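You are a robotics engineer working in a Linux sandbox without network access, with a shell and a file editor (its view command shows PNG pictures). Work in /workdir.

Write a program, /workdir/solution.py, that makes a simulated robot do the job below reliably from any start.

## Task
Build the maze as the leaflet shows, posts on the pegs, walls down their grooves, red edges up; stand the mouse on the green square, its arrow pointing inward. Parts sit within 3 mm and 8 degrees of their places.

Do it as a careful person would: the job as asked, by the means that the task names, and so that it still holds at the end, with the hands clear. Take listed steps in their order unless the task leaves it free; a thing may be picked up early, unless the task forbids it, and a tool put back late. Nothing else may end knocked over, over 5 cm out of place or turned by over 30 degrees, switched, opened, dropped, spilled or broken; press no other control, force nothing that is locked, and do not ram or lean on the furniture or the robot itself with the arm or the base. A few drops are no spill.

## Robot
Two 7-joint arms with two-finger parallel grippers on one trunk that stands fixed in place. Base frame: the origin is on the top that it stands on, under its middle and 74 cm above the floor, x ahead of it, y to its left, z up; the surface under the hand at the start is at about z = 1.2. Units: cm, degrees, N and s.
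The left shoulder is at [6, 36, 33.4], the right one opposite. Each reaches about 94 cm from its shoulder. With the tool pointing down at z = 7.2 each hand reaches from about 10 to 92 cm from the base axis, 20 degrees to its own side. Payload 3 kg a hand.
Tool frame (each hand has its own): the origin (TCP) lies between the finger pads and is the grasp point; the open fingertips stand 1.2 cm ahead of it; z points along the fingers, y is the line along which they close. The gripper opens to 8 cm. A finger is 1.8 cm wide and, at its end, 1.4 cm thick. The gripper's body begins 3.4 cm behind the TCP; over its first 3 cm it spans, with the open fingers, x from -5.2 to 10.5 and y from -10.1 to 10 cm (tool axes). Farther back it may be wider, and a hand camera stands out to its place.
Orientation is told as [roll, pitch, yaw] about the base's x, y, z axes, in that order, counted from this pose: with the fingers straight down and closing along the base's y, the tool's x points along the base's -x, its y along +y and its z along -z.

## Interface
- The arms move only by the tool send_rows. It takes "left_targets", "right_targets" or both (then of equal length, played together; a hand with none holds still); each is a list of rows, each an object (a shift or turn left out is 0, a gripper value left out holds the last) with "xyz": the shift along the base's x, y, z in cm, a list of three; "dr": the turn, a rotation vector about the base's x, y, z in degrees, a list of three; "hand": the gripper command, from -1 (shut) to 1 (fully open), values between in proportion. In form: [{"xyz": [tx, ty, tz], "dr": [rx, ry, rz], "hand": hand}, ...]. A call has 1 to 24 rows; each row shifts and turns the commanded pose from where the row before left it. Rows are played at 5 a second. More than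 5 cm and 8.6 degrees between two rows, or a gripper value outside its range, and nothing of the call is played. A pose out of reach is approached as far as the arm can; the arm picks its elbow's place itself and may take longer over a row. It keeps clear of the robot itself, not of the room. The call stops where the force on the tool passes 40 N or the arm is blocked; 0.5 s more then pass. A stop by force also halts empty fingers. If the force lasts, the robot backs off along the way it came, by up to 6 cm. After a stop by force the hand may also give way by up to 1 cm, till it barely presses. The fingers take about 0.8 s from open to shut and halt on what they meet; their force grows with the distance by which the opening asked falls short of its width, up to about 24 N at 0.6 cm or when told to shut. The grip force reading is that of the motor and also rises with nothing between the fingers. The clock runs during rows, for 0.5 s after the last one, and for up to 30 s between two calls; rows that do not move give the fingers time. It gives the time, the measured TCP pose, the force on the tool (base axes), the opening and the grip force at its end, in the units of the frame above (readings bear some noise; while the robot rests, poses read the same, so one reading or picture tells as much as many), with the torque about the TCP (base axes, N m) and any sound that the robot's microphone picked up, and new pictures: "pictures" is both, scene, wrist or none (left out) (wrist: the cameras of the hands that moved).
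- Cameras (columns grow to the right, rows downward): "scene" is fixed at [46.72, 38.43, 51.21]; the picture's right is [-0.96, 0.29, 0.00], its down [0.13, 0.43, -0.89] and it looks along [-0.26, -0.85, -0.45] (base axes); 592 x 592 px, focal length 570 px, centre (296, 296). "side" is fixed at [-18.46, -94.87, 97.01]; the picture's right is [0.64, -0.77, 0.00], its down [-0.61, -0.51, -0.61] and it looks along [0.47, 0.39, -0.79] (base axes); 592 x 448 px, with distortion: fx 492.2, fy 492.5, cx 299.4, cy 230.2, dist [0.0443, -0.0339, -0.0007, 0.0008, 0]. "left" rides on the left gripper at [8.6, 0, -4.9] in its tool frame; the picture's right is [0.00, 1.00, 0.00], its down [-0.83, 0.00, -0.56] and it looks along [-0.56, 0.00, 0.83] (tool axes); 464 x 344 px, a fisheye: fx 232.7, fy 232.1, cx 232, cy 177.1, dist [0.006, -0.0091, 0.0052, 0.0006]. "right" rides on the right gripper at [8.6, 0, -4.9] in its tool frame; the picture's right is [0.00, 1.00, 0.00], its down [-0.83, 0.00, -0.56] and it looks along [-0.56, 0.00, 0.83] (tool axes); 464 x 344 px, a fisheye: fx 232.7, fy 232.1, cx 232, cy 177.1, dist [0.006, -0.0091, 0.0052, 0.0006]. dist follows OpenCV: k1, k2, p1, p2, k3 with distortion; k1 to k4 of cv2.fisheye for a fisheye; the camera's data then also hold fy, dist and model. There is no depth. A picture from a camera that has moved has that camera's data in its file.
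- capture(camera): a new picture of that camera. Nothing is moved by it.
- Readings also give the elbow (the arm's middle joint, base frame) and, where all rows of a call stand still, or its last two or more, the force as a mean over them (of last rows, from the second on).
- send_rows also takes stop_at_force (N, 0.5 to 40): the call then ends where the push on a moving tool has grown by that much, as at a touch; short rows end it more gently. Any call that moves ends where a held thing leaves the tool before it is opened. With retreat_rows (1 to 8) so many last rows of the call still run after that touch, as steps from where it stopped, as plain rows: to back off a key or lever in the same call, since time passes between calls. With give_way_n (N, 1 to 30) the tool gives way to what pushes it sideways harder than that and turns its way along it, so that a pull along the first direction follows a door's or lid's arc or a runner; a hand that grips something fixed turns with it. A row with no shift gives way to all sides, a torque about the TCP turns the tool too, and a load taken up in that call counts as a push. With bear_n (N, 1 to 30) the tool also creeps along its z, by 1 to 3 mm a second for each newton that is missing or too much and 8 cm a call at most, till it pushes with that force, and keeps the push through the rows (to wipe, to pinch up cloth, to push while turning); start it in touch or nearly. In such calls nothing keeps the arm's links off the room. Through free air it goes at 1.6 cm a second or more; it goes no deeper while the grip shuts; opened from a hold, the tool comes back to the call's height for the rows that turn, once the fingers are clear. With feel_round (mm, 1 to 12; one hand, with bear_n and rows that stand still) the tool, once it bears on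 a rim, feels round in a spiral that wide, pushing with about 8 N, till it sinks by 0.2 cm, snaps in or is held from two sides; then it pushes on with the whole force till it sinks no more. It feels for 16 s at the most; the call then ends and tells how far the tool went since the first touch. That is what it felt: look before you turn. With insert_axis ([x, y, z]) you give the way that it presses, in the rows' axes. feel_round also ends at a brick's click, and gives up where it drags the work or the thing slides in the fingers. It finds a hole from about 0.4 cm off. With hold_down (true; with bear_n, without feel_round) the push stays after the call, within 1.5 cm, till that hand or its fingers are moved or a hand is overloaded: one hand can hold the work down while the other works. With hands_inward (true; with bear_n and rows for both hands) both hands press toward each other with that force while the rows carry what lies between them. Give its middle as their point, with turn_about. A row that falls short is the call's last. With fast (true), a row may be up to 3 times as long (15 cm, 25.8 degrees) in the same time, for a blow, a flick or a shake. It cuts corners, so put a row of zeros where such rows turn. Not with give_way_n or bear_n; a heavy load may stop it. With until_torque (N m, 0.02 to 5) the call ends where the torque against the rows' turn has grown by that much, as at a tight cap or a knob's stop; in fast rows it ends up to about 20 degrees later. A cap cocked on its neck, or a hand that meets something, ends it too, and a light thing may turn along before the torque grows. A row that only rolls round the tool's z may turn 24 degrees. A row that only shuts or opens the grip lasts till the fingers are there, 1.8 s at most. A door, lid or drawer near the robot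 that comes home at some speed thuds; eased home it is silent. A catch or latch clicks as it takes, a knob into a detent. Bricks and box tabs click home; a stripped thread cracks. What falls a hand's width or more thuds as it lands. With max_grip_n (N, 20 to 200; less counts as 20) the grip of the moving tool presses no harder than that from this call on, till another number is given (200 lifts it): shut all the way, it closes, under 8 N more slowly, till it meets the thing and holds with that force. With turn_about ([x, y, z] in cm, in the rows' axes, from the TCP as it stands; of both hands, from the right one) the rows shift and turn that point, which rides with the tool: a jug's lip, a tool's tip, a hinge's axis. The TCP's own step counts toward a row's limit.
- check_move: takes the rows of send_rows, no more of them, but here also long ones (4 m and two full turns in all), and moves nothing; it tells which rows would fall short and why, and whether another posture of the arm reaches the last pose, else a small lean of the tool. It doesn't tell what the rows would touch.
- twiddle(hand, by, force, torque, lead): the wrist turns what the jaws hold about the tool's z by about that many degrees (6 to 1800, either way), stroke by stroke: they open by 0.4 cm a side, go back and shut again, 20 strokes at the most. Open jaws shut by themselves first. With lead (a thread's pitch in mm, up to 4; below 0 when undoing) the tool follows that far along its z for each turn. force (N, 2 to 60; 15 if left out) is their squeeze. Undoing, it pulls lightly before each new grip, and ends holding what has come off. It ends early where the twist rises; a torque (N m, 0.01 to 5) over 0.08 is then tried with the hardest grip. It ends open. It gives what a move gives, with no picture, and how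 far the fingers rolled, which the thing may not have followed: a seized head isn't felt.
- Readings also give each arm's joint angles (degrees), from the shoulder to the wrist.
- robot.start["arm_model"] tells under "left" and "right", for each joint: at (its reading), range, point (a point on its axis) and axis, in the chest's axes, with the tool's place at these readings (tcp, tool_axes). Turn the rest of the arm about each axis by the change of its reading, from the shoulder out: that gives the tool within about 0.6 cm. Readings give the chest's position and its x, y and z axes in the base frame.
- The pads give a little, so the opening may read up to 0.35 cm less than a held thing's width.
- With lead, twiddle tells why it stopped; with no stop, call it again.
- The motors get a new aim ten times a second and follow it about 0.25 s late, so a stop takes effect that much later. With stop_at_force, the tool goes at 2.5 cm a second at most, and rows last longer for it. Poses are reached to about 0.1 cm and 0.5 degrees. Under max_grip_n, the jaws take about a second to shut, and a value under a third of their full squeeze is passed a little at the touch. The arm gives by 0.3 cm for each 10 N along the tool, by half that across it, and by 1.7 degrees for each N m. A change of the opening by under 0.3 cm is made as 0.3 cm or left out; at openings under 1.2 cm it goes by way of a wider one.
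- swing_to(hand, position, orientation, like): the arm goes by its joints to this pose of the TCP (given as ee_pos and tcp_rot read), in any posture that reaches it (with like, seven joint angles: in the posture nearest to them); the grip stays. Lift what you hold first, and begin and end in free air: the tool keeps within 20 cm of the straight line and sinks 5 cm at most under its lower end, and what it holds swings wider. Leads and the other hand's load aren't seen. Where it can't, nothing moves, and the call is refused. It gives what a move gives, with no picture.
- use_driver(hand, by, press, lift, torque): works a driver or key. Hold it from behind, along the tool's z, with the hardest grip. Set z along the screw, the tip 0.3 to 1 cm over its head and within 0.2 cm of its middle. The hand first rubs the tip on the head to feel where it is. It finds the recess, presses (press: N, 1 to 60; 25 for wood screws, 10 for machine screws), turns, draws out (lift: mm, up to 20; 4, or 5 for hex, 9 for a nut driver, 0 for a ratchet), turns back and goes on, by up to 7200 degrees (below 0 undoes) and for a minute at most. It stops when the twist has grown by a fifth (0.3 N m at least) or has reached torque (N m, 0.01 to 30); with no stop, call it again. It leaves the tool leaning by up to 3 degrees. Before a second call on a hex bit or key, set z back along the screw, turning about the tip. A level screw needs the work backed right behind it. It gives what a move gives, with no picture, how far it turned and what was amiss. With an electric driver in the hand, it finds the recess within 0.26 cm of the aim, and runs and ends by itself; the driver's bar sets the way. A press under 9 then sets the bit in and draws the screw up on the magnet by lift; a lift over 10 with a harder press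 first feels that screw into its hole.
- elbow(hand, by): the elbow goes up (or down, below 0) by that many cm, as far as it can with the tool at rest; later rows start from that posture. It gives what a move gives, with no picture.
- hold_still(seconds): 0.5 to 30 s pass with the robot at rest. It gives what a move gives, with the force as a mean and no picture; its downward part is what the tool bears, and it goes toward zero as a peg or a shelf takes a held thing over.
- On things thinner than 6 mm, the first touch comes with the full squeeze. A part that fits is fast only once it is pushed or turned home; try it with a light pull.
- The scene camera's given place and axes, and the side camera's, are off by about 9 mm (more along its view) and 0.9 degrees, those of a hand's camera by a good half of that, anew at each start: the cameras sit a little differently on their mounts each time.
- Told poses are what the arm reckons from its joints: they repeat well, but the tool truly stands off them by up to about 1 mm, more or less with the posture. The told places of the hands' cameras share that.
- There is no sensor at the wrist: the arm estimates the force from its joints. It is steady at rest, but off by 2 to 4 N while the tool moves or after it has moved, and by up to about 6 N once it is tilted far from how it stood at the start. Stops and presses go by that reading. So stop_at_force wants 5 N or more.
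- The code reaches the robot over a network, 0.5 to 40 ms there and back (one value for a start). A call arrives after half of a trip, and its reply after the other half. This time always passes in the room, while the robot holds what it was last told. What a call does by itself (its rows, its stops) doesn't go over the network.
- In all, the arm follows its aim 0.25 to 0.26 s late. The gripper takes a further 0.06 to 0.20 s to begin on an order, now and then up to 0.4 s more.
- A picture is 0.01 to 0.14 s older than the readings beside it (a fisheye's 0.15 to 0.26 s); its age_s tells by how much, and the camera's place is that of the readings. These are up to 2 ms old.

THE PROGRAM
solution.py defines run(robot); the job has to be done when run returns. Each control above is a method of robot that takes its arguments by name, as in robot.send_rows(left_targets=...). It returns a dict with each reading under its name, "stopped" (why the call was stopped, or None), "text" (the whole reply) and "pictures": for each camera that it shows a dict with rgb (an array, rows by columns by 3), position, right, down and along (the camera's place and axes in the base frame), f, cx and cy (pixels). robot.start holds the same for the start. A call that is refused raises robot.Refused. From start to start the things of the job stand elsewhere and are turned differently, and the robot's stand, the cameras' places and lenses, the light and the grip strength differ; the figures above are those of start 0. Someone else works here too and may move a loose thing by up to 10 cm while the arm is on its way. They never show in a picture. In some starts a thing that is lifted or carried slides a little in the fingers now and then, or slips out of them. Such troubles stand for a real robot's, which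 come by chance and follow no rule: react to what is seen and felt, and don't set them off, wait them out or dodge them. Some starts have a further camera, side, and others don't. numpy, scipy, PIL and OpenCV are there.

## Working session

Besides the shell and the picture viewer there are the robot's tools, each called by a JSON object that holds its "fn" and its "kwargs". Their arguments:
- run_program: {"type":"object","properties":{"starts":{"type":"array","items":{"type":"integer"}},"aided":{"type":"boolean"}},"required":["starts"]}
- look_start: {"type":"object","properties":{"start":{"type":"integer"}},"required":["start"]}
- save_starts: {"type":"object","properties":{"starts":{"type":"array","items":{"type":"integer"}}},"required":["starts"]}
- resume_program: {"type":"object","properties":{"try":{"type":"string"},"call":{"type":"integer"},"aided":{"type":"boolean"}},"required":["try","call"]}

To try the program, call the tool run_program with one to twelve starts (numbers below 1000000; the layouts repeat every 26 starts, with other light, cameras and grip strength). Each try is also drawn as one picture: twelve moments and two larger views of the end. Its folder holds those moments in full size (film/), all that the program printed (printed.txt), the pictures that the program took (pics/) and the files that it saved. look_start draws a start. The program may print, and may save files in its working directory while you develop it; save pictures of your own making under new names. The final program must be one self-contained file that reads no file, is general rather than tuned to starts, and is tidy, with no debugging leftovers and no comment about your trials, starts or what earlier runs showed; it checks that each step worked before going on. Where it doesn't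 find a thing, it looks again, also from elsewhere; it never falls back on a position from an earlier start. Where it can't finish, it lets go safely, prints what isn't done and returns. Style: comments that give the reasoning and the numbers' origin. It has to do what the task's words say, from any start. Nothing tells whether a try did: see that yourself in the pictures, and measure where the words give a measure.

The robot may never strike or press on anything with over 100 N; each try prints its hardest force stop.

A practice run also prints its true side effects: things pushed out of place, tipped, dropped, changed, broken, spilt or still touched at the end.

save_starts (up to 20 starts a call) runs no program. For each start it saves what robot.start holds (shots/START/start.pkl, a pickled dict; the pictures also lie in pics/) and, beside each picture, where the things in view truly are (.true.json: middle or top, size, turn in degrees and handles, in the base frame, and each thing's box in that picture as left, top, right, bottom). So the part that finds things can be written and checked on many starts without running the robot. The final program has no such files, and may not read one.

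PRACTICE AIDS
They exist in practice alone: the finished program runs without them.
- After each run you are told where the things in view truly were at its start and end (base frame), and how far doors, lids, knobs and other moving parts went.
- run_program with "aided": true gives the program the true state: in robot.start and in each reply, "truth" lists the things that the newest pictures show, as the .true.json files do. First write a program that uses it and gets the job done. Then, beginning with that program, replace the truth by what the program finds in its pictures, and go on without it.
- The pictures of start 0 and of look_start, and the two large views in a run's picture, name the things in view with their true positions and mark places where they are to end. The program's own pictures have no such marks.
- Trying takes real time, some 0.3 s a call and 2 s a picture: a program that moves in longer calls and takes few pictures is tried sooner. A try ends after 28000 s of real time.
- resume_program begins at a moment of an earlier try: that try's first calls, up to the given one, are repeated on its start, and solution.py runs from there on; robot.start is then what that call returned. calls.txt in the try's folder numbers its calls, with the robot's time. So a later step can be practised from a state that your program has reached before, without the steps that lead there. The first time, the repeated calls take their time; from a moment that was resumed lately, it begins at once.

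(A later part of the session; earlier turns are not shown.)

```bash
cd /workdir; cat src/00*.py 2>/dev/null; cat src/40_arm.py src/50_room.py
```

```text
# ---------------------------------------------------------------------------
# An arm: its joints, its shape and its moves
# ---------------------------------------------------------------------------

class Failed(Exception):
    """A step did not work; the text says which."""


def about(axis, angles):
    """Rotation matrices about y or z for an array of angles in radians."""
    cos, sin, zero = np.cos(angles), np.sin(angles), np.zeros_like(angles)
    rows = ([cos, -sin, zero, sin, cos, zero, zero, zero, zero + 1] if axis == 'z' else
            [cos, zero, sin, zero, zero + 1, zero, -sin, zero, cos])
    return np.stack(rows, -1).reshape(-1, 3, 3)


def balls(xs, ys, zs, radius):
    return [(x, y, z, radius) for x in xs for y in ys for z in zs]


# The hand as balls (x, y, z, radius) in the tool's frame, from pictures of one hand by the other.
HAND = np.array(
    balls((-1.9, 1.9), np.linspace(-9.7, 9.7, 11), (-3.8,), 0.4)   # the body's lower edges
    + balls((0,), np.linspace(-8, 8, 7), (-5.7, -8.6), 2.3)        # the body
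    + balls((-5.1,), (-1.2, 1.2), (-4.7, -7.8), 0.4)               # the box on its back
    + [(9.3, 0, -6.2, 2.2), (5.5, 0, -7.6, 1.2)]                   # the camera on its stalk
    + [(0, 0, -13.5, 4.6), (0, -6.3, -13.5, 2.6), (0, 0, -19, 4.6), (0, 0, -23, 4.6)])  # the wrist


def finger_balls(opening):
    result = []
    for sign in (1, -1):
        for z, thick in ((1.0, 0.2), (1.0, 1.2), (-0.6, 0.2), (-0.6, 1.2), (-1.6, 1.8), (-2.6, 2.35)):
            result += balls((-0.7, 0, 0.7), (sign * (opening / 2 + thick),), (z,), 0.2)
    return np.array(result)


def part_balls(kind, frame):
    """A held part as balls; frame is its pose in the tool's frame."""
    (half_x, half_y), radius = HALF[kind], 0.3
    result = np.array(balls(np.linspace(radius - half_x, half_x - radius, 2 + int(half_x)),
                            (radius - half_y, half_y - radius), (radius, TALL[kind] - radius), radius))
    result[:, :3] = apply(frame, result[:, :3])
    return result


class Arm:
    # Link lengths, as robot.start['arm_model'] tells them: shoulder to elbow, the
    # elbow's offset, elbow to wrist, the wrist's offset, wrist to TCP.
    UPPER, CROOK, FORE, OFFSET, HAND_LENGTH = 31.6, 8.25, 38.4, 8.8, 20.7
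    # The balls of links(): wrist (2), forearm (4), elbow (3), upper arm (2), shoulder (2).
    LINK_RADII = np.array([4.8, 4.5, 3.5, 3.5, 6, 6, 5.7, 5.7, 5.7, 6, 6, 5.8, 5.8])

    def __init__(self, robot, side):
        self.robot, self.side, self.reading = robot, side, robot.start
        model = robot.start['arm_model'][side]
        self.shoulder = np.add(robot.start['chest position'], model['point'][0])
        self.range = np.array(model['range'])
        # The left arm counts its joints 1, 3, 5 and 7 the other way round.
        self.sense = np.where(np.arange(7) % 2, 1, np.sign(model['axis'][0][2]))
        self.told_mount = inv(self.tool) @ camera_pose(robot.start['pictures'][side])
        self.mount = self.told_mount  # until the camera is calibrated
        self.held = None              # (kind, pose in the tool's frame)

    # -- readings --

    @property
    def tool(self):
        return (pose(place=self.reading[self.side + '_ee_pos'])
                @ turn('xyz', self.reading[self.side + '_tcp_rot']) @ DOWN)

    @property
    def joints(self):
        return np.array(self.reading[self.side + '_joint angles'])

    @property
    def opening(self):
        return self.reading[self.side + '_grip_width']

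    def shape(self):
        """The hand, its fingers and what they hold, as balls."""
        return np.vstack([HAND, finger_balls(self.opening)] + ([part_balls(*self.held)] if self.held else []))

    # -- kinematics --

    def links(self, postures):
        """For rows of joint angles: the tool's poses and the middles of the links' balls."""
        q = np.radians(np.atleast_2d(postures) * self.sense).T
        root = about('z', q[0])
        upper = root @ about('y', q[1]) @ about('z', q[2])
        fore = upper @ about('y', q[3])
        wrist = fore @ about('z', q[4])
        hand = wrist @ about('y', q[5])
        elbow = self.shoulder + upper @ [self.CROOK, 0, self.UPPER]
        centre = elbow + fore @ [-self.CROOK, 0, self.FORE]
        tools = np.tile(np.eye(4), (q.shape[1], 1, 1))
        tools[:, :3, :3] = hand @ about('z', q[6])
        tools[:, :3, 3] = centre + hand @ [-self.OFFSET, 0, self.HAND_LENGTH]
        middles = ([centre + wrist @ at for at in ([0, 0, 0], [0, 7, 0], [0, 8, -9], [0, 6, -16], [0, 0, -24], [0, 0, -32])]
                   + [elbow + upper @ [0, y, 0] for y in (0, -5.5, 5.5)]
                   + [self.shoulder + upper @ [0, 0, z] for z in (22, 12)]
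                   + [self.shoulder + root @ [0, y, 0] for y in (-7, 7)])
        return tools, np.stack(middles, 1)

    def postures(self, tool):
        """All postures that reach a pose, one for each degree of joint 7 and each branch."""
        q7 = np.radians(np.arange(*self.range[6]) * self.sense[6])
        hand = tool[:3, :3] @ about('z', -q7)
        back = (self.shoulder - tool[:3, 3]) @ hand + [-self.OFFSET, 0, self.HAND_LENGTH]
        upper, fore = np.hypot(self.CROOK, self.UPPER), np.hypot(self.CROOK, self.FORE)
        found = []
        with np.errstate(invalid='ignore'):
            # The distance from wrist to shoulder sets the elbow, its direction joints 5 and 6.
            q4 = (np.arccos((norm(back) ** 2 - upper ** 2 - fore ** 2) / (2 * upper * fore))
                  + np.arctan2(self.CROOK, self.UPPER) + np.arctan2(self.CROOK, self.FORE))
            seen = -(about('y', -q4) @ [self.CROOK, 0, self.UPPER] + [-self.CROOK, 0, self.FORE])
            lean = np.arcsin(-back[:, 1] / seen[:, 0])
            for q5, side in itertools.product((lean, np.pi - lean), (1, -1)):
                q6 = np.arctan2(seen[:, 0] * np.cos(q5), seen[:, 2]) - np.arctan2(back[:, 0], back[:, 2])
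                rest = hand @ about('y', -q6) @ about('z', -q5) @ about('y', -q4)
                found.append(np.c_[np.arctan2(side * rest[:, 1, 2], side * rest[:, 0, 2]), side * np.arccos(rest[:, 2, 2]),
                                   np.arctan2(side * rest[:, 2, 1], -side * rest[:, 2, 0]), q4, q5, q6, q7])
            found = np.degrees(np.vstack(found)) * self.sense
            found[:, :6] = (found[:, :6] + 180) % 360 - 180
            # The elbow is straight at 27 degrees.
            return found[(self.play(found).min(1) > 1.5) & (found[:, 3] > 35)]

    def play(self, postures):
        """How far each joint is from its ends."""
        return np.minimum(postures - self.range[:, 0], self.range[:, 1] - postures)

    # -- moves --

    def rows_to(self, target, stride):
        """Rows along the straight line from the measured pose to target."""
        tool = self.tool
        way, swing = target[:3, 3] - tool[:3, 3], untwist(target @ inv(tool))[3:]
        count = int(np.ceil(max(norm(way) / stride, norm(swing) / min(8, 5 * stride), 1)))
        return [{'xyz': (way / count).tolist(), 'dr': (swing / count).tolist()}] * count

    def play_rows(self, rows, **options):
        for first in range(0, len(rows), 24):
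            self.reading = self.robot.send_rows(**{self.side + '_targets': rows[first:first + 24]}, **options)
            log('rows', self) #DEV
            if self.reading['stopped']:
                return False
        return True

    def can_reach(self, *targets):
        """Whether the robot itself finds the straight moves through these poses clear."""
        rows, last = [], self.tool
        for target in targets:
            rows.append({'xyz': (target[:3, 3] - last[:3, 3]).tolist(), 'dr': untwist(target @ inv(last))[3:].tolist()})
            last = target
        text = self.robot.check_move(**{self.side + '_targets': rows})['text']
        if 'short' in text: note('check_move:', text) #DEV
        return 'short' not in text

    def move(self, target, stride=2.0, **options):
        """A straight move; tells whether it got there."""
        return (self.play_rows(self.rows_to(target, stride), **options)
                and norm(self.tool[:3, 3] - target[:3, 3]) < 0.5)

    def settle(self, target, within=0.015):
        """Moves on till the readings meet target: a single move leaves up to 0.1 cm and 0.5 degrees."""
        for _ in range(6):
            if norm(self.tool[:3, 3] - target[:3, 3]) < within and norm(untwist(inv(self.tool) @ target)[3:]) < 10 * within:
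                break
            if not self.move(target, 1.0):
                raise Failed('the hand was held up in free air')

    def swing(self, posture):
        """Goes by the joints to a posture; tells whether the robot accepted that."""
        tool = self.links(posture)[0][0]
        angles = Rotation.from_matrix((tool @ DOWN)[:3, :3]).as_euler('xyz', degrees=True)
        try:
            self.reading = self.robot.swing_to(hand=self.side, position=tool[:3, 3].tolist(),
                                               orientation=angles.tolist(), like=list(map(float, posture)))
        except self.robot.Refused:
            note('REFUSED swing', self.side, self.joints.round().tolist(), np.round(posture).tolist(), tool[:3, 3].round(1), angles.round()) #DEV
            return False
        log('swing(%d)' % np.abs(posture - self.joints).max(), self) #DEV
        if self.reading['stopped'] or norm(self.tool[:3, 3] - tool[:3, 3]) > 1:
            raise Failed(f'the {self.side} arm was stopped in a swing: {self.reading["stopped"]}')
        return True

    def jaws(self, opening):
        self.play_rows([{'hand': float(np.clip(opening / 4 - 1, -1, 1))}])

    def look(self):
        """A picture at rest: it is up to 0.26 s old, and the arm follows its aim as late."""
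        self.reading = self.robot.hold_still(seconds=0.5)
        picture = self.robot.capture(camera=self.side)['pictures'][self.side]
        view = View(picture, camera_pose(picture) @ inv(self.told_mount), self.mount, self.opening)
        keep(view, picture, self) #DEV
        return view


# ---------------------------------------------------------------------------
# What is in the way, and ways round it
# ---------------------------------------------------------------------------

# The robot's camera mast (foot, clamp and leaning pole) and the back of an arm's base.
MAST = [(np.eye(4), (-5, -5, 0), (5, 5, 5)), (np.eye(4), (-10, -3, 5), (8, 3, 9)),
        (shift(z=9) @ turn('y', -10), (-2.5, -2.5, 0), (2.5, 2.5, 90))]
BASE_BACK = (-15.5, -9.5, 0), (-4, 9.5, 7)
# The board is screwed to a bench that stands in a corner of the room.
BOARD_AHEAD = 36.0                   # of the robot, give or take 2 cm
BENCH_BACK, BENCH_END = 39.0, -62.0  # from the board's middle
OTHER_KIT = (5, 66, 0), (BENCH_BACK, 150, 27)  # further along the bench, with a leaflet of its own
# The leaflet leans back by 30 degrees; its frame lies in the middle of its lower edge.
LEAFLET_LEAN, LEAFLET_HALF, LEAFLET_LENGTH = 30.0, 21.5, 30.0
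LEAFLET_FOOT = 18.0  # behind the board's middle, give or take a few cm


class Loose:
    """A part that is not built in yet."""

    def __init__(self, kind, frame, seen_from=np.inf):
        self.kind, self.frame, self.seen_from = kind, frame, seen_from


def nearest_alike(kind, frame, other):
    """Of the poses in which a part looks as it does at frame, the one turned least from other."""
    return min((frame @ turn('z', angle) for angle in ALIKE[kind]), key=lambda each: norm(untwist(inv(other) @ each)[3:]))


class Room:
    """What is known to be where."""

    def __init__(self, arms):
        self.arms = arms
        self.board = None
        self.leaflet = None
        self.built = {}  # slot: its part's pose in the board's frame
        self.loose = []

    def things(self, without=None):
        """The board and all parts as boxes."""
        if self.board is None:
            return []
        half_x, half_y = 1.5 * PITCH + 1, 2 * PITCH + 1
        boxes = [(self.board, (-half_x, -half_y, 0), (half_x, half_y, FLOOR))]
        boxes += [box_of(slot[0], self.board @ seat(slot)) for slot in RIM + list(self.built) if slot != without]
        boxes += [(self.board @ seat(slot), (-PEG[0], -PEG[0], 0), (PEG[0], PEG[0], PEG[1])) for slot in LEAFLET[0]]
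        return boxes + [box_of(part.kind, part.frame) for part in self.loose if part is not without]

    def easel(self):
        """The leaflet's stand as a box; as wide as it may be while its place is not known."""
        frame, half = self.leaflet, LEAFLET_HALF
        if frame is None:
            frame, half = ((shift(x=BOARD_AHEAD + LEAFLET_FOOT - 3), 200) if self.board is None else
                           (self.board @ shift(x=LEAFLET_FOOT - 1), LEAFLET_HALF + 6))
        return frame @ turn('y', LEAFLET_LEAN), (0, -half, 0), (16, half, LEAFLET_LENGTH)

    def blockers(self, looking):
        """The big things that may stand between an arm's camera and the table, as boxes."""
        boxes = MAST + [self.easel()]
        for arm in self.arms:
            boxes += [(shift(*arm.shoulder[:2]), (-6.5, -6.5, 0), (6.5, 6.5, arm.shoulder[2])), (shift(*arm.shoulder[:2]), *BASE_BACK)]
            middles = arm.links(arm.joints)[1][0]
            boxes += [(pose(place=middle), (-0.8 * radius,) * 3, (0.8 * radius,) * 3) for middle, radius in zip(middles, Arm.LINK_RADII)]
        if looking.held:
            boxes.append(box_of(looking.held[0], looking.tool @ looking.held[1]))
        return boxes

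    def on_table(self, frame):
        """Whether a place is on the bench near the board, but not on the board or under the leaflet."""
        x, y, _ = (inv(self.board) @ frame)[:3, 3]
        on_board = abs(x) < 1.5 * PITCH + 1.3 and abs(y) < 2 * PITCH + 1.3
        under_leaflet = Boxes([self.easel()]).distance(frame[:3, 3] + Z) < 0
        return -45 < x < BENCH_BACK and BENCH_END < y < -BENCH_END and not on_board and not under_leaflet

    def parked(self, arm):
        """A high posture, turned to the arm's own side as far as the room's wall lets it."""
        options = np.array([[q1, -25, 0, 120, 0, 85, np.clip(q1, -45, 0)] for q1 in range(-70, 1, 10)], float)
        end = -50 if self.board is None else self.board[1, 3] + BENCH_END
        return options[np.argmax(arm.links(options)[0][:, 1, 3] > end + 15)]


class Space:
    """The free space of one arm, with the other in a given posture.

    Gaps are what is left beyond a margin: 1 cm to the robot itself, the room's
    walls and the leaflet (whose shapes are known to about half of that)."""
    MARGIN = 1.0

    def __init__(self, room, arm, other_posture, without=None):
        self.room, self.arm = room, arm
        other = next(each for each in room.arms if each is not arm)
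        tools, middles = other.links(other_posture)
        self.other = (np.vstack([middles[0], apply(tools[0], [(0, -6, -5), (0, 6, -5), (9, 0, -6), (0, 0, -14), (0, 0, -22)])]),
                      np.r_[Arm.LINK_RADII, 7, 7, 3, 7, 5])
        fixed = MAST + [room.easel()] + [(shift(*each.shoulder[:2]), *BASE_BACK) for each in room.arms]
        self.fixed = Boxes(fixed + ([] if room.board is None else [(room.board, *OTHER_KIT)]))
        self.things = Boxes(room.things(without))

    def _gap(self, points, radii):
        gap = np.minimum(self.fixed.distance(points), (norm(points[..., None, :] - self.other[0]) - self.other[1]).min(-1))
        for arm in self.room.arms:
            # An arm's base is a column of 5.7 cm radius that widens to 7.5 cm at its foot.
            across = norm(points[..., :2] - arm.shoulder[:2]) - np.maximum(7.5 - 0.2 * points[..., 2], 5.7)
            over = points[..., 2] - arm.shoulder[2]
            gap = np.minimum(gap, np.where(over > 0, np.hypot(np.maximum(across, 0), over), across))
        x, y = (BOARD_AHEAD - 3, -np.inf) if self.room.board is None else self.room.board[:2, 3]
        gap = np.minimum(gap, np.minimum(x + BENCH_BACK - points[..., 0], points[..., 1] - y - BENCH_END))
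        return (gap - radii).min(-1) - self.MARGIN

    def hand_gaps(self, tools, shape):
        """For poses of the tool: the gaps of these balls to the big things, and to the table and the parts."""
        points = np.einsum('nij,kj->nki', tools[:, :3, :3], shape[:, :3]) + tools[:, None, :3, 3]
        low = points[..., 2] - shape[:, 3]
        near = low < FLOOR + HEIGHT + 4
        low[near] = np.minimum(low, 4)[near].clip(max=self.things.distance(points[near]) - np.broadcast_to(shape[:, 3], near.shape)[near])
        return self._gap(points, shape[:, 3]), low.min(-1)

    def link_gaps(self, postures):
        """The gaps of the arm's links, and of its wrist and hand to its own shoulder."""
        tools, middles = self.arm.links(postures)
        radii = Arm.LINK_RADII
        gap = np.minimum(self._gap(middles[:, :10], radii[:10]), (middles[:, :10, 2] - radii[:10]).min(1) - 7)
        hand = np.einsum('nij,kj->nki', tools[:, :3, :3], HAND[-24:, :3]) + tools[:, None, :3, 3]
        front, front_radii = np.concatenate([middles[:, :3], hand], 1), np.r_[radii[:3], HAND[-24:, 3]]
        own = norm(front[:, :, None] - middles[:, None, 10:]) - front_radii[:, None] - radii[10:]
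        return np.minimum(gap, own.min((1, 2)) - self.MARGIN)

    def postures(self, tool):
        """The clear postures at a pose, and how awkward each is (about 1 for each fault)."""
        postures = self.arm.postures(tool)
        gap = self.link_gaps(postures)
        postures, gap = postures[gap > 0], gap[gap > 0]
        middles = self.arm.links(postures)[1]
        plane = np.cross(middles[:, 0] - self.arm.shoulder, Z)
        elbow_out = np.abs(((middles[:, 6] - self.arm.shoulder) * plane).sum(1)) / norm(plane)
        return postures, ((np.maximum(1 - self.arm.play(postures) / 15, 0) ** 2).sum(1) + elbow_out / 40
                          + np.maximum(1 - gap / 3, 0) + np.maximum(55 - postures[:, 3], 0) / 15
                          + np.maximum(30 - middles[:, 6, 2], 0) / 5 + (np.abs(postures[:, 4]) > 120))

    def descent(self, tools, shape, least=0.15):
        """For a line of poses from the lowest up: how awkward they are, and the
        postures at the highest from which the arm can follow them, best first."""
        big, small = self.hand_gaps(np.array(tools), shape)
        if big.min() < 0 or small.min() < least:
            return np.inf, []
        postures, cost = self.postures(tools[0])
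        for tool in tools[1:]:
            higher, higher_cost = self.postures(tool)
            change = np.abs(higher[:, None] - postures).max(-1)
            total = np.where(change < 30, np.maximum(cost, higher_cost[:, None]) + change / 100, np.inf).min(1, initial=np.inf)
            postures, cost = higher[total < np.inf], total[total < np.inf]
        if not len(postures):
            return np.inf, []
        order = np.argsort(cost)
        order = order[cost[order] < cost.min() + 0.5]
        return cost.min() + max(1 - big.min() / 2, 0) + max(1 - small.min() / 0.6, 0), postures[order]

    def route(self, start, goal, shape, detour=0):
        """Postures through which the arm swings clear from start to goal, or None.

        swing_to goes straight by the joints as long as the tool keeps within 20 cm of
        its line and sinks less than 5 cm, so longer legs are cut in halves."""
        def gaps(postures):
            big, small = self.hand_gaps(self.arm.links(postures)[0], shape)
            return np.minimum(big, self.link_gaps(postures)), small

        def line(first, last):
            return np.linspace(first, last, 3 + int(np.abs(last - first).max() / 3))

        def clear(first, last):
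            big, small = gaps(line(first, last))
            return big.min() > min(ends[0].min(), 2) - 0.3 and small.min() > min(ends[1].min(), 3) - 0.3

        def legs(first, last):
            places = self.arm.links(line(first, last))[0][:, :3, 3]
            astray = norm(places - np.linspace(places[0], places[-1], len(places))).max()
            if astray < 16 and places[:, 2].min() > min(places[0, 2], places[-1, 2]) - 3:
                return [last]
            return legs(first, (first + last) / 2) + legs((first + last) / 2, last)

        ends = gaps(np.array([start, goal]))
        if not detour and clear(start, goal):
            return legs(start, goal)
        dice = np.random.default_rng(detour)
        for spread, count in itertools.product((8, 16, 30, 50), (1, 2)):
            for _ in range(40):
                vias = np.linspace(start, goal, count + 2)[1:-1] + dice.normal(0, spread, 7) + dice.normal(0, spread / 2, (count, 7))
                path = [start, *np.clip(vias, self.arm.range[:, 0] + 8, self.arm.range[:, 1] - 8), goal]
                if np.min(path, 0)[3] > 35 and gaps(np.array(path[1:-1]))[0].min() > 1 and all(map(clear, path, path[1:])):
                    return sum(map(legs, path, path[1:]), [])
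        return None
```

```bash
cd /workdir; cat src/60_sight.py src/70_survey.py
```

```text
# ---------------------------------------------------------------------------
# Finding things in a picture
# ---------------------------------------------------------------------------

LEVEL = np.array([1, 1, 0.01, 0.01, 0.01, 10])  # how a part that stands on the table may lie off a guess


def find_board(view):
    """The board's pose, guessed from its two printed squares and fitted by its edges; or None."""
    (red, green, blue), hue = view.rgb.astype(float).transpose(2, 0, 1), view.channels[RED]
    yellow = (hue < -15) & (green < red) & (blue < 0.35 * green)
    masks = (hue < -40) & (green > 1.2 * red), cv2.dilate(yellow.astype(np.uint8), np.ones((3, 3))) > 0
    starts, goals = ([frame[:3, 3] + FLOOR * Z for frame, length, width in view.patches(mask, FLOOR)
                      if SQUARE < width and length < 3 * SQUARE] for mask in masks)
    eye, across = view.camera[:3, 3], node(*CHEQUERED_CELL) - node(*GREEN_CELL)
    for start, goal in itertools.product(starts, goals):
        # The known distance of the squares makes up for the camera's uncertain height.
        scale = norm(across) / norm(goal - start)
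        if abs(scale - 1) < 0.15:
            yaw = np.degrees(np.arctan2(*(goal - start)[1::-1]) - np.arctan2(*across[1::-1]))
            guess = pose(place=eye + ((start + goal) / 2 - eye) * scale - FLOOR * Z) @ turn('z', yaw)
            board, share = fit(view, BOARD_EDGES, guess, [1, 1, 1, 1.5, 1.5, 2], (6, 4, 3, 2, 2), rim_boxes(guess))
            note('board share', share, untwist(board).round(2)) #DEV
            if share > 0.55:
                return board
    return None


def rim_boxes(board):
    return [box_of(slot[0], board @ seat(slot)) for slot in RIM]


def fit_standing(view, kind, guess, blockers):
    """The pose of a part that stands near guess, and the share of its top's edges that agree."""
    return fit(view, TOP_EDGES[kind], guess, LEVEL, (max(2, 0.35 * view.scale(guess)), 2, 2), blockers)


def outline(kind, frame, margin=0.0):
    """Points round the top of a part."""
    half_x, half_y = np.add(HALF[kind], margin)
    return apply(frame, [(x * half_x, y * half_y, TALL[kind]) for x in (-1, -0.5, 0, 0.5, 1) for y in (-1, 1)])


def guess_standing(view):
    """Red patches of a cap's size, and red marks beside a blue patch, as (kind, poses to try)."""
    red, _, blue = cv2.GaussianBlur(view.rgb, (0, 0), 0.8).astype(float).transpose(2, 0, 1)
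    noses = [frame for frame, length, width in view.patches(blue > 1.4 * red + 6, 0.5) if 1.5 < width and length < 8]
    for frame, length, width in view.patches(view.reds, TALL['mouse']):
        for nose in noses:
            if 0.7 < width and length < 2.8 and 1.2 < apart(frame, nose) < 3.6:
                yaw = np.degrees(np.arctan2(*(nose - frame)[1::-1, 3]))
                yield 'mouse', [flat(*frame[:2, 3], yaw + more) @ shift(x=-BLOCK_AT) for more in (0, -20, 20)]
    for frame, length, width in view.patches(view.reds, HEIGHT):
        blur = 2 / view.scale(frame)
        if 7 < length < 9.5 + blur and width < 1.7 + blur:
            yield 'wall', [frame]
        elif 1.0 < width and length < 2.4 + blur:
            yield 'post', [frame @ turn('z', yaw) for yaw in (0, 30, 60)]  # too small for its patch to tell its turn


def find_standing(view, wanted, blockers):
    """The parts that stand on the table, in full view at places that are wanted, as (kind, pose)."""
    found = []
    for kind, guesses in guess_standing(view):
        # The mouse's arrow, or a piece of a wall's cap, must not pass for a post.
        taken = Boxes(box_of(*each) for each in found).distance(guesses[0][:3, 3] + Z) < 0.3
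        margin = 0.3 if kind == 'post' else -1.0 if kind == 'mouse' else -0.3
        if not taken and wanted(guesses[0]) and view.shows(outline(kind, guesses[0], margin), blockers).all():
            frame, share = max((fit_standing(view, kind, guess, blockers) for guess in guesses), key=lambda result: result[1])
            note('  seen', kind, frame[:2, 3].round(2), round(yaw_of(frame), 1), round(share, 2)) #DEV
            if share > 0.6:
                found.append((kind, frame))
    return found


def find_leaflet(view, board):
    """The leaflet's frame, from where its sides stand out against the wood; or None."""
    guess = board @ shift(x=LEAFLET_FOOT)
    lean, across, up = turn('y', LEAFLET_LEAN), np.arange(-32, 32, 0.2), np.linspace(2, 12, 11)
    pixels = view.project(apply(guess @ lean, [[(0, y, z) for y in across] for z in up]))
    red, _, blue = view.sample(view.rgb, pixels).astype(float).transpose(2, 0, 1)
    paper = np.median(blue / (red + 1), 0)  # white, grey and black have twice the wood's share of blue
    span, rim = round(2 * LEAFLET_HALF / 0.2), 8
    step = np.convolve(paper, np.repeat([1, -1], rim), 'same')
    start = rim + np.argmax(step[rim:-span - rim] - step[span + rim:-rim])
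    guess = guess @ shift(y=across[start] + LEAFLET_HALF)
    edges = moved(np.concatenate([edge(side * LEAFLET_HALF, Z, np.linspace(1, 13, 25), side, -X, NONE, PALE)
                                  for side in (Y, -Y)]), lean)
    frame, share = fit(view, edges, guess, [1, 1, 0.01, 0.01, 0.01, 1], (6, 4, 2, 2), rim_boxes(board))
    note('leaflet', untwist(inv(board) @ frame).round(2), round(share, 2)) #DEV
    return frame if share > 0.5 else None


# ---------------------------------------------------------------------------
# Getting to know the bench
# ---------------------------------------------------------------------------

LOOK_DOWN = pose(np.array([Y, X, -Z]).T)  # a camera that looks straight down, as it does from an unturned hand


class Surveyor:
    """Moves the arms about and keeps the room's picture up to date."""

    def __init__(self, robot):
        self.arms = [Arm(robot, 'right'), Arm(robot, 'left')]
        self.room = Room(self.arms)
        self.sightings = []  # (arm, its tool's pose, the board's pose in its camera's frame)

    def other(self, arm):
        return self.arms[arm is self.arms[0]]

    def space(self, arm, without=None):
        """The arm's free space once the other arm is parked."""
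        return Space(self.room, arm, self.room.parked(self.other(arm)), without)

    def travel(self, arm, postures):
        """Swings to the nearest of these postures that there is a way to."""
        space = Space(self.room, arm, self.other(arm).joints)
        goals = sorted(postures, key=lambda goal: norm(goal - arm.joints))
        for attempt in range(6):
            # The robot may refuse a leg that seems clear: then another goal is tried, and a roundabout way.
            way = space.route(arm.joints, goals[5 * attempt % len(goals)], arm.shape(), detour=attempt // 2)
            if way and all(map(arm.swing, way)):
                return
        raise Failed(f'no clear way for the {arm.side} arm')

    def is_parked(self, arm):
        return np.abs(arm.joints - self.room.parked(arm)).max() < 12

    def park(self, arm):
        if not self.is_parked(arm):
            self.travel(arm, [self.room.parked(arm)])

    def go(self, arm, postures):
        self.park(self.other(arm))
        self.travel(arm, postures)

    def outlooks(self, arm, point, distance, headings=range(0, 360, 30), leans=(0, 17, 34)):
        """The ways to look down at a point, as (cost, the tool's pose, postures), best first."""
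        space, found = self.space(arm), []
        for heading, lean in itertools.product(headings, leans):
            tool = flat(*point[:2], heading) @ turn('y', -lean) @ shift(z=distance) @ LOOK_DOWN @ inv(arm.mount)
            cost, postures = space.descent([tool], arm.shape(), least=5)
            if cost < np.inf:
                found.append((cost + lean / 30 + norm(postures - arm.joints).min() / 100, tool, postures))
        return sorted(found, key=lambda option: option[0])

    def look_from(self, arm, postures):
        if arm.held is None and arm.opening > 4:
            arm.jaws(2)  # open fingers hide more
        self.go(arm, postures)
        return arm.look()

    # -- the board and the cameras --

    def locate_board(self):
        """Looks along the bench till the board shows."""
        for arm in self.arms:
            # Up and back is away from the leaflet and the wall behind it, wherever they are.
            x, _, z = arm.tool[:3, 3]
            arm.move(shift(x=min(50 - x, 0), z=max(38 - z, 0)) @ arm.tool, 4)
        right, left = self.arms
        for arm, y in ((right, -25), (right, -45), (right, 0), (left, 25), (left, 0)):
            for _, _, postures in self.outlooks(arm, (BOARD_AHEAD, y), 48)[:1]:
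                view = self.look_from(arm, postures)
                self.room.board = find_board(view)
                if self.room.board is not None:
                    self.record(arm, view, self.room.board)
                    return arm
        raise Failed('the board is not to be seen')

    def record(self, arm, view, board):
        """Takes in a sighting of the board and works out anew where the board is and how the cameras sit."""
        self.sightings.append((arm, view.tool, inv(view.camera) @ board))
        guess = self.room.board

        def unpack(x):
            return (flat(guess[0, 3] + x[0], guess[1, 3] + x[1], yaw_of(guess) + x[2]),
                    {each: each.told_mount @ twist(six) for each, six in zip(self.arms, x[3:].reshape(2, 6))})

        def misses(x):
            # Told poses agree to about 0.04 cm and 0.1 degrees; a mount is off by about 0.6 cm and 0.6 degrees.
            found, mounts = unpack(x)
            return np.concatenate([untwist(inv(found) @ tool @ mounts[each] @ seen) / np.repeat([0.04, 0.1], 3)
                                   for each, tool, seen in self.sightings] + [x[3:] / 0.6])

        start = np.concatenate([np.zeros(3)] + [untwist(inv(each.told_mount) @ each.mount) for each in self.arms])
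        result = least_squares(misses, start, loss='soft_l1', f_scale=2)
        self.room.board, mounts = unpack(result.x)
        note('adjust', untwist(self.room.board).round(3), result.x[3:].round(3), result.fun[-18:-12].round(1)) #DEV
        for each in self.arms:
            each.mount = mounts[each]
        view.mount = arm.mount

    def calibrated(self, arm):
        return sum(each is arm for each, _, _ in self.sightings) >= 3

    def calibrate(self, arm):
        """Three sightings of the board with the hand turned well apart fix a camera's mount."""
        tried = [tool for each, tool, _ in self.sightings if each is arm]
        while not self.calibrated(arm):
            middle = self.room.board[:2, 3]
            nearer = (arm.shoulder[:2] - middle) * max(1 - 65 / norm(arm.shoulder[:2] - middle), 0)
            options = [(tool, postures) for _, tool, postures in self.outlooks(arm, middle + nearer, 32, leans=(17, 34) if tried else (0, 17))
                       if all(norm(untwist(inv(old) @ tool)[3:]) > 55 for old in tried)]
            if not options:
                raise Failed(f'the {arm.side} camera cannot be calibrated')
            tried.append(options[0][0])
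            view = self.look_from(arm, options[0][1])
            board = find_board(view)
            if board is None:
                board = self.sight_board(arm, view, reach=6)
            if board is not None:
                self.record(arm, view, board)

    def sight_board(self, arm, view, reach=3, near=np.eye(4)):
        """The board's pose as this picture shows it, best around a place on the board; or None."""
        blockers = self.room.blockers(arm) + self.room.things()[1:]
        spread = np.repeat([0.1, 0.15], 3) * reach / 3
        frame, share = fit(view, moved(BOARD_EDGES, inv(near)), self.room.board @ near, spread, (reach, 3, 2, 2), blockers)
        note('sight board', round(share, 2), untwist(inv(self.room.board @ near) @ frame).round(3)) #DEV
        return frame @ inv(near) if share > 0.55 else None

    def locate_leaflet(self, arm):
        for _, tool, postures in self.outlooks(arm, self.room.board[:2, 3] + (12, 0), 40, headings=(0, -20, 20), leans=(34,)):
            view = self.look_from(arm, postures)
            board = self.sight_board(arm, view)
            if board is not None:
                self.record(arm, view, board)
            self.room.leaflet = find_leaflet(view, self.room.board)
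            if self.room.leaflet is not None:
                return

    # -- the loose parts --

    def observe(self, arm, view):
        """Brings the list of loose parts up to date with a picture."""
        eye, blockers = view.camera[:3, 3], self.room.blockers(arm)

        def wanted(frame):  # the steeper the view, the better it tells a place
            return self.room.on_table(frame) and apart(frame, view.camera) < 1.5 * eye[2]

        unseen = list(self.room.loose)
        for kind, frame in find_standing(view, wanted, blockers):
            distance = norm(frame[:3, 3] - eye)
            known = [part for part in unseen if part.kind == kind and apart(part.frame, frame) < 1.5]
            if not known:
                self.room.loose.append(Loose(kind, frame, distance))
                note('new', kind, frame[:2, 3].round(1), round(yaw_of(frame))) #DEV
                continue
            part = known[0]
            unseen.remove(part)
            if distance < part.seen_from + 5 or apart(part.frame, frame) > distance / 40:
                part.frame, part.seen_from = nearest_alike(kind, frame, part.frame), distance
        for part in unseen:
            marks = apply(part.frame, [(BLOCK_AT * (part.kind == 'mouse'), y, TALL[part.kind]) for y in (-0.3, 0, 0.3)])
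            if (wanted(part.frame) and view.shows(outline(part.kind, part.frame), blockers + self.room.things(part)[1:]).all()
                    and not view.sample(view.reds, view.project(marks)[None]).any()):
                self.room.loose.remove(part)
                note('gone', part.kind, part.frame[:2, 3].round(1)) #DEV

    def look_at(self, point, distance):
        """Looks down at a point with the arm that suits best."""
        options = [(cost + self.handicap(arm), arm, postures) for arm in self.arms
                   for cost, _, postures in self.outlooks(arm, point, distance)[:1]]
        if options:
            _, arm, postures = min(options, key=lambda option: option[0])
            self.calibrate(arm)
            view = self.look_from(arm, postures)
            board = self.sight_board(arm, view)
            if board is not None and distance > 35:
                self.record(arm, view, board)
            self.observe(arm, view)

    def handicap(self, arm):
        """What it costs to get an arm ready."""
        return 0.6 * (not self.is_parked(self.other(arm))) + 0.8 * (not self.calibrated(arm))

    def missing(self):
        """How many of the parts still needed are not known to be anywhere."""
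        needed = [slot[0] for step in LEAFLET for slot in step if slot not in self.room.built]
        known = [part.kind for part in self.room.loose] + [arm.held[0] for arm in self.arms if arm.held]
        return sum(max(needed.count(kind) - known.count(kind), 0) for kind in HALF)

    def survey(self, first=()):
        """Looks over the bench, from ever more places, till all parts are found."""
        x, y = self.room.board[:2, 3]
        places = ([(point, 30) for point in first] + [((x, y + side), 42) for side in (-33, 33)]
                  + [((x + ahead, y + side), 36) for ahead, side in ((-20, 30), (-20, -30), (-20, 0), (14, 36), (14, -36))]
                  + [((x + ahead, y + side), 28) for ahead in (-26, -6, 16) for side in (-48, -28, 28, 48)])
        for point, distance in places:
            if not self.missing():
                break
            self.look_at(point, distance)
```

```bash
cd /workdir; cat src/80_plan.py src/90_work.py; cat dev/build.py dev/lib.py dev/truth.py dev/show.py; ls dev runs runs/009 runs/009/* | head -120
```

```text
# ---------------------------------------------------------------------------
# Choosing a part, an arm and a grip
# ---------------------------------------------------------------------------

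HOVER = 6.5  # over a grip's pose: a held part's foot then passes 1.7 cm over the rim


class Grip:
    """How a hand holds a part: off its middle by offset, and tilted about the line
    on which the fingers close. Where nothing else reaches, the hand may also come
    rolled and skewed; the closing pads then turn the part to suit them."""

    def __init__(self, kind, offset=0.0, tilt=0.0, roll=0.0, skew=0.0, side=0.0):
        # The pads cover the upper half of a post or wall; on the mouse their corners stay 0.9 cm up, over its chip.
        lowest = 1.2 * np.cos(np.radians(tilt)) + 0.9 * abs(np.sin(np.radians(tilt)))
        middle = flat(BLOCK_AT, 0, side, 0.9 + lowest) if kind == 'mouse' else shift(offset, 0, 2.8)
        self.kind, self.offset, self.tilt = kind, offset, tilt
        self.coming = middle @ turn('z', skew) @ turn('x', roll) @ turn('y', tilt) @ DOWN
        self.holding = middle @ turn('y', tilt) @ DOWN
        self.true = not (roll or skew)
        self.opening = WIDTH[kind] + 1.0 + (abs(roll) + abs(skew)) / 22
        self.cost = abs(tilt) / 30 + abs(offset) / 3 + abs(roll) / 15 + abs(skew) / 20
        self.name = (offset, tilt, roll, skew, side) #DEV


def grips(kind, tilts, offsets, rolls=(0,), skews=(0,)):
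    options = itertools.product(offsets if kind == 'wall' else (0,), tilts, rolls, skews, (90, 270) if kind == 'mouse' else (0,))
    return sorted((Grip(kind, *option) for option in options), key=lambda grip: grip.cost)


# Grips that are exact enough to build with, and all those that will do to move a part to a handier place.
FINE_GRIPS = {kind: grips(kind, (0, 12, -10, 24), (0, 1.8, -1.8)) for kind in HALF}
ANY_GRIPS = {kind: sorted(grips(kind, (0, 12, -10, 24, -22, 36, 48), (0, 1.8, -1.8, 3, -3))
                          + [grip for grip in grips(kind, (0, -15, 20, 40), (0, 3, -3), (0, 14, -14, 26, -26), (0, 20, -20, 40, -40))
                             if not grip.true], key=lambda grip: grip.cost) for kind in HALF}


class Way:
    """A way for a hand straight down to a part's pose; frame is the one of the
    part's like poses that suits the arm best."""

    def __init__(self, space, frame, grip, fetching, turns=None):
        self.cost, self.frame, self.postures = np.inf, frame, []
        shape = np.vstack([HAND, finger_balls(grip.opening if fetching else WIDTH[grip.kind] + 0.8)])
        for angle in turns or ALIKE[grip.kind]:
            turned = frame @ turn('z', angle)
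            tool = turned @ (grip.coming if fetching else grip.holding)
            cost, postures = space.descent([shift(z=height) @ tool for height in (0, HOVER / 2, HOVER)], shape)
            if cost < self.cost:
                self.cost, self.frame, self.postures = cost, turned, postures


class Carry:
    """One part taken from where it stands to a slot, or without a slot to a free spot."""

    def __init__(self, cost=np.inf, arm=None, part=None, grip=None, fetch=None, bring=None, slot=None):
        self.cost, self.arm, self.part, self.grip = cost, arm, part, grip
        self.fetch, self.bring, self.slot = fetch, bring, slot


class Planner(Surveyor):

    def direct(self, slot, parts, shun=()):
        """The cheapest carry of one of these parts straight into a slot."""
        best = Carry()
        for arm in sorted(self.arms, key=self.handicap):
            space, spaces = self.space(arm), [self.space(arm, part) for part in parts]
            for grip in FINE_GRIPS[slot[0]]:
                cost = self.handicap(arm) + grip.cost
                if cost >= best.cost:
                    break
                bring = Way(space, self.room.board @ seat(slot), grip, fetching=False)
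                for part, around in zip(parts, spaces):
                    if cost + bring.cost < best.cost:
                        fetch = Way(around, part.frame, grip, fetching=True)
                        total = cost + bring.cost + fetch.cost + self.troubles(arm, part, grip)
                        if total < best.cost:
                            best = Carry(total, arm, part, grip, fetch, bring, slot)
        return best

    def troubles(self, arm, part, grip):
        return 0

    def spots(self, near, without=None):
        """Free places on the table beside and before the board, nearest first."""
        things = Boxes(self.room.things(without) + self.room.blockers(self.arms[0])[:4])
        spots = [self.room.board @ shift(x, y) for x in range(-24, 13, 4) for y in range(-48, 49, 4)]
        spots = [spot for spot in spots if self.room.on_table(spot) and things.distance(spot[:3, 3] + Z) > 6]
        return sorted(spots, key=lambda spot: apart(spot, near))

    def relay(self, slot, parts):
        """The cheapest carry of one of these parts to a spot from which it can go into a slot."""
        best = Carry()
        for arm, part in itertools.product(self.arms, parts):
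            space = self.space(arm, part)
            for grip in ANY_GRIPS[part.kind]:
                cost = self.handicap(arm) + grip.cost
                if cost >= best.cost:
                    break
                fetch = Way(space, part.frame, grip, fetching=True)
                if cost + fetch.cost < best.cost:
                    best = Carry(cost + fetch.cost, arm, part, grip, fetch)
        if best.part:
            best.bring = self.staging(best.arm, best.grip, slot, best.part.frame, best.part)
        return best

    def staging(self, arm, grip, slot, near, part=None):
        """The way down to a free spot from which a part can go into a slot."""
        space, options = self.space(arm, part), []
        for spot in self.spots(near, part):
            for yaw in range(0, 360 // len(ALIKE[grip.kind]), 45):
                bring = Way(space, spot @ turn('z', yaw), grip, fetching=False)
                if bring.cost < 2.5:
                    options.append((bring.cost + self.direct(slot, [Loose(grip.kind, bring.frame)]).cost + apart(spot, near) / 30, bring))
            if sum(cost < np.inf for cost, _ in options) > 12:
                break
        cost, bring = min(options, key=lambda option: option[0], default=(np.inf, None))
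        if cost == np.inf:
            raise Failed(f'no free spot to set a {grip.kind} down')
        return bring


# ---------------------------------------------------------------------------
# The job
# ---------------------------------------------------------------------------

class Builder(Planner):

    def fetch(self, carry):
        """Takes a part up; tells whether it was still as planned."""
        arm, part, grip = carry.arm, carry.part, carry.grip
        self.calibrate(arm)
        arm.jaws(grip.opening)
        self.go(arm, carry.fetch.postures)
        part.seen_from = np.inf
        self.observe(arm, arm.look())
        frame = nearest_alike(part.kind, part.frame, carry.fetch.frame)
        off = untwist(inv(carry.fetch.frame) @ frame)
        note('fetch off', off.round(2), part.seen_from) #DEV
        if part not in self.room.loose or part.seen_from == np.inf or self.missing():
            self.survey(first=[part.frame[:2, 3]])
            return False
        if norm(off[:3]) > 1.5 or abs(off[5]) > 12 or Way(self.space(arm, part), frame, grip, True, (0,)).cost == np.inf:
            return False
        tool = frame @ grip.coming
        arm.move(shift(z=2.6) @ tool)
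        arm.settle(shift(z=2.6) @ tool, 0.05)
        if not arm.move(tool, 0.5, stop_at_force=8):
            arm.move(shift(z=HOVER) @ arm.tool)
            raise Failed('the fingers met something')
        arm.jaws(0)
        if abs(arm.opening - WIDTH[part.kind]) > 0.35:
            arm.jaws(grip.opening)
            arm.move(shift(z=HOVER) @ arm.tool)
            raise Failed('the fingers closed on something else')
        # The pads centre the part and square it to themselves; along them it stays as it stood.
        x, _, z, _, pitch, _ = untwist(grip.holding @ inv(arm.tool) @ frame)
        note('held off', round(x, 3), round(_, 3), round(z, 3), round(pitch, 2)) #DEV
        arm.held = part.kind, self.squared(inv(arm.tool) @ frame, grip)
        self.room.loose.remove(part)
        arm.move(shift(z=HOVER) @ arm.tool)
        return True

    def squared(self, held, grip):
        off = untwist(grip.holding @ held @ inv(grip.holding) @ grip.holding @ inv(grip.holding) @ np.eye(4)) if False else untwist(held @ grip.holding)
        return twist(off * [1, 0, 1, 0, 1, 0]) @ inv(grip.holding)

    def sight_held(self, arm, view):
        kind, held = arm.held
        edges = moved(ALL_EDGES[kind], held)
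        for name, spread in (('wide', [0.5, 0.03, 0.5, 0.3, 8, 0.3]), ('tight', [0.05, 0.03, 0.03, 0.3, 0.3, 0.3])):
            frame, share = fit(view, edges, view.tool, spread, (4, 3, 2, 2))
            note('held', name, untwist(inv(view.tool) @ frame).round(3), round(share, 2)) #DEV
        return inv(view.tool) @ frame @ held

    def insert(self, carry):
        arm, slot = carry.arm, carry.slot
        self.go(arm, carry.bring.postures)
        place = inv(self.room.board) @ carry.bring.frame
        entry = {'post': PEG[1], 'wall': HEIGHT, 'mouse': 0.3}[slot[0]]
        arm.settle(shift(z=max(entry + 1.2, 4.4)) @ carry.bring.frame @ inv(arm.held[1]), 0.05)
        view = arm.look()
        held = self.sight_held(arm, view)
        board = self.sight_board(arm, view, near=place)
        if board is None:
            raise Failed('the board does not show')
        tool = board @ place @ inv(held)
        note('target', tool[:3, 3].round(3)) #DEV
        arm.settle(shift(z=entry + 0.25) @ tool)
        for dx, dy in ((0, 0), (0.07, 0), (-0.07, 0), (0, 0.07), (0, -0.07), (0.14, 0), (-0.14, 0), (0, 0.14), (0, -0.14)):
            aim = tool @ shift(dx, dy)
            aim[2, 3] = tool[2, 3]
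            arm.settle(shift(z=entry + 0.25) @ aim)
            if slot[0] == 'mouse' or arm.move(shift(z=entry - 0.5) @ aim, 0.1, stop_at_force=6):
                break
            note('blocked', dx, dy, (arm.tool[:3, 3] - tool[:3, 3]).round(3)) #DEV
        else:
            raise Failed('it does not go in')
        arm.move(shift(z=0.3 - arm.tool[2, 3] + tool[2, 3]) @ arm.tool, 0.4, stop_at_force=12)
        arm.move(shift(z=-0.2 - arm.tool[2, 3] + tool[2, 3]) @ arm.tool, 0.1, stop_at_force=8)
        note('seated', (arm.tool[:3, 3] - tool[:3, 3]).round(3)) #DEV
        arm.jaws(WIDTH[slot[0]] + 0.8)
        arm.held = None
        self.room.built[slot] = place
        arm.move(shift(z=HOVER) @ arm.tool)
        view = arm.look()
        board = self.sight_board(arm, view, near=place)
        frame, share = fit(view, TOP_EDGES[slot[0]], board @ place, [0.2, 0.2, 0.2, 1, 1, 5], (4, 3, 2, 2))
        note('result', slot, untwist(inv(board @ place) @ frame).round(3), round(share, 2)) #DEV

    def set_down(self, carry):
        arm = carry.arm
        self.go(arm, carry.bring.postures)
        view = arm.look()
        held = self.sight_held(arm, view)
        tool = carry.bring.frame @ inv(held)
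        arm.move(shift(z=0.5) @ tool)
        arm.move(shift(z=-0.3) @ tool, 0.1, stop_at_force=5)
        arm.jaws(WIDTH[arm.held[0]] + 0.8)
        self.room.loose.append(Loose(arm.held[0], carry.bring.frame))
        arm.held = None
        arm.move(shift(z=HOVER) @ arm.tool)

    def fill(self, slot):
        for _ in range(6):
            parts = [part for part in self.room.loose if part.kind == slot[0]]
            carry = self.direct(slot, parts)
            if not carry.part:
                carry = self.relay(slot, parts)
            if not carry.part:
                raise Failed(f'no {slot[0]} is within reach')
            note('PLAN', slot, carry.arm.side, carry.part.frame[:2, 3].round(1), carry.grip.name, round(carry.cost, 2), 'direct' if carry.slot else 'relay', carry.bring.frame[:2, 3].round(1)) #DEV
            if self.fetch(carry):
                if carry.slot:
                    return self.insert(carry)
                self.set_down(carry)
        raise Failed('too many tries')

    def build(self):
        arm = self.locate_board()
        self.calibrate(arm)
        self.locate_leaflet(arm)
        self.survey()
        for step in LEAFLET:
            for slot in step:
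                self.fill(slot)
        for arm in self.arms:
            self.park(arm)


def run(robot):
    Builder(robot).build()
import glob,sys
final='final' in sys.argv
extra=[a for a in sys.argv[1:] if a.endswith('.py')]
src=''.join(open(f).read() for f in sorted(glob.glob('/workdir/src/*.py'))+extra)
if final: src=''.join(l for l in src.splitlines(True) if not l.rstrip().endswith('#DEV'))
compile(src,'solution.py','exec')
open('/workdir/solution.py','w').write(src); print(len(src.splitlines()),'lines')
import glob, pickle, numpy as np
from PIL import Image
def load(upto='99'):
    g={'log':lambda *a:None,'note':print,'keep':lambda *a:None}
    fs=[f for f in sorted(glob.glob('/workdir/src/*.py')) if f.split('/')[-1][:2]<=upto and 'dev' not in f.split('/')[-1]]
    src=''.join(open(f).read() for f in fs)
    open('/tmp/sol_lib.py','w').write(src)
    exec(compile(src,'/tmp/sol_lib.py','exec'),g)
    return g
def getview(G,f):
    d=pickle.load(open(f,'rb')); v=G['View'](d['pic'],d['tool'],d['mount'],d['opening']); v.d=d; return v
import numpy as np, glob, json
YC={0:-49,1:-39,2:-29,3:-39,4:-19,5:-29,6:1,7:-29,8:-39,9:1,10:-49,11:1,12:-29,13:-19,14:-39,15:-29,16:1,17:-19,18:-49,19:-29,20:-39,21:-49,22:-29,23:1,24:-39,25:-19}
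def things(i):
    Tt={}
    for f in glob.glob(f'/workdir/shots/{i%26}/pics/*.true.json'):
        for t in json.load(open(f))['things']: Tt[(t['name'],tuple(t['centre']))]=t
    return [(t['name'].split()[1],t['centre'][0],t['centre'][1],t['yaw']) for t in Tt.values()]
import sys,pickle,numpy as np,cv2
from PIL import Image
# show.py out scale cols flip files...
out,sc,cols,flip=sys.argv[1],float(sys.argv[2]),int(sys.argv[3]),int(sys.argv[4])
ims=[]
for f in sys.argv[5:]:
    crop=None
    if '@' in f: f,c=f.split('@'); crop=[int(x) for x in c.split(',')]
    if f.endswith('.pkl'):
        d=pickle.load(open(f,'rb')); im=d['pic']['rgb'] if 'pic' in d else d['rgb']
    else: im=np.array(Image.open(f).convert('RGB'))
    if crop: im=im[crop[1]:crop[3],crop[0]:crop[2]]
    if flip: im=im[::-1,::-1]
    im=cv2.resize(np.ascontiguousarray(im),None,fx=sc,fy=sc,interpolation=cv2.INTER_CUBIC)
    cv2.putText(im,f.split('/')[-1][:-4],(3,14),cv2.FONT_HERSHEY_SIMPLEX,0.5,(0,255,255),1)
    ims.append(im)
h=max(x.shape[0] for x in ims); w=max(x.shape[1] for x in ims)
rows=-(-len(ims)//cols)
M=np.zeros((h*rows,w*cols,3),np.uint8)
for j,x in enumerate(ims): M[(j//cols)*h:(j//cols)*h+x.shape[0],(j%cols)*w:(j%cols)*w+x.shape[1]]=x
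Image.fromarray(M).save(out)
dev:
base.py
build.py
cam.py
col.py
feas.py
geo.py
geo2.py
geo3.py
kin.py
leaf.py
lib.py
montage.py
o1.py
o2.py
o3.py
show.py
t1.py
t2.py
t3.py
t4.py
t5.py
t6.py
t7.py
t8.py
truth.py
x1.py

runs:
002_start1
004_start0
005_start0
006_start0
007_start21
007_start4
007_start6
008_start0
008_start12
008_start21
008_start25
008_start6
008_start9
009_start12
009_start21
009_start4
009_start6ls: cannot access 'runs/009': No such file or directory
ls: cannot access 'runs/009/*': No such file or directory
```

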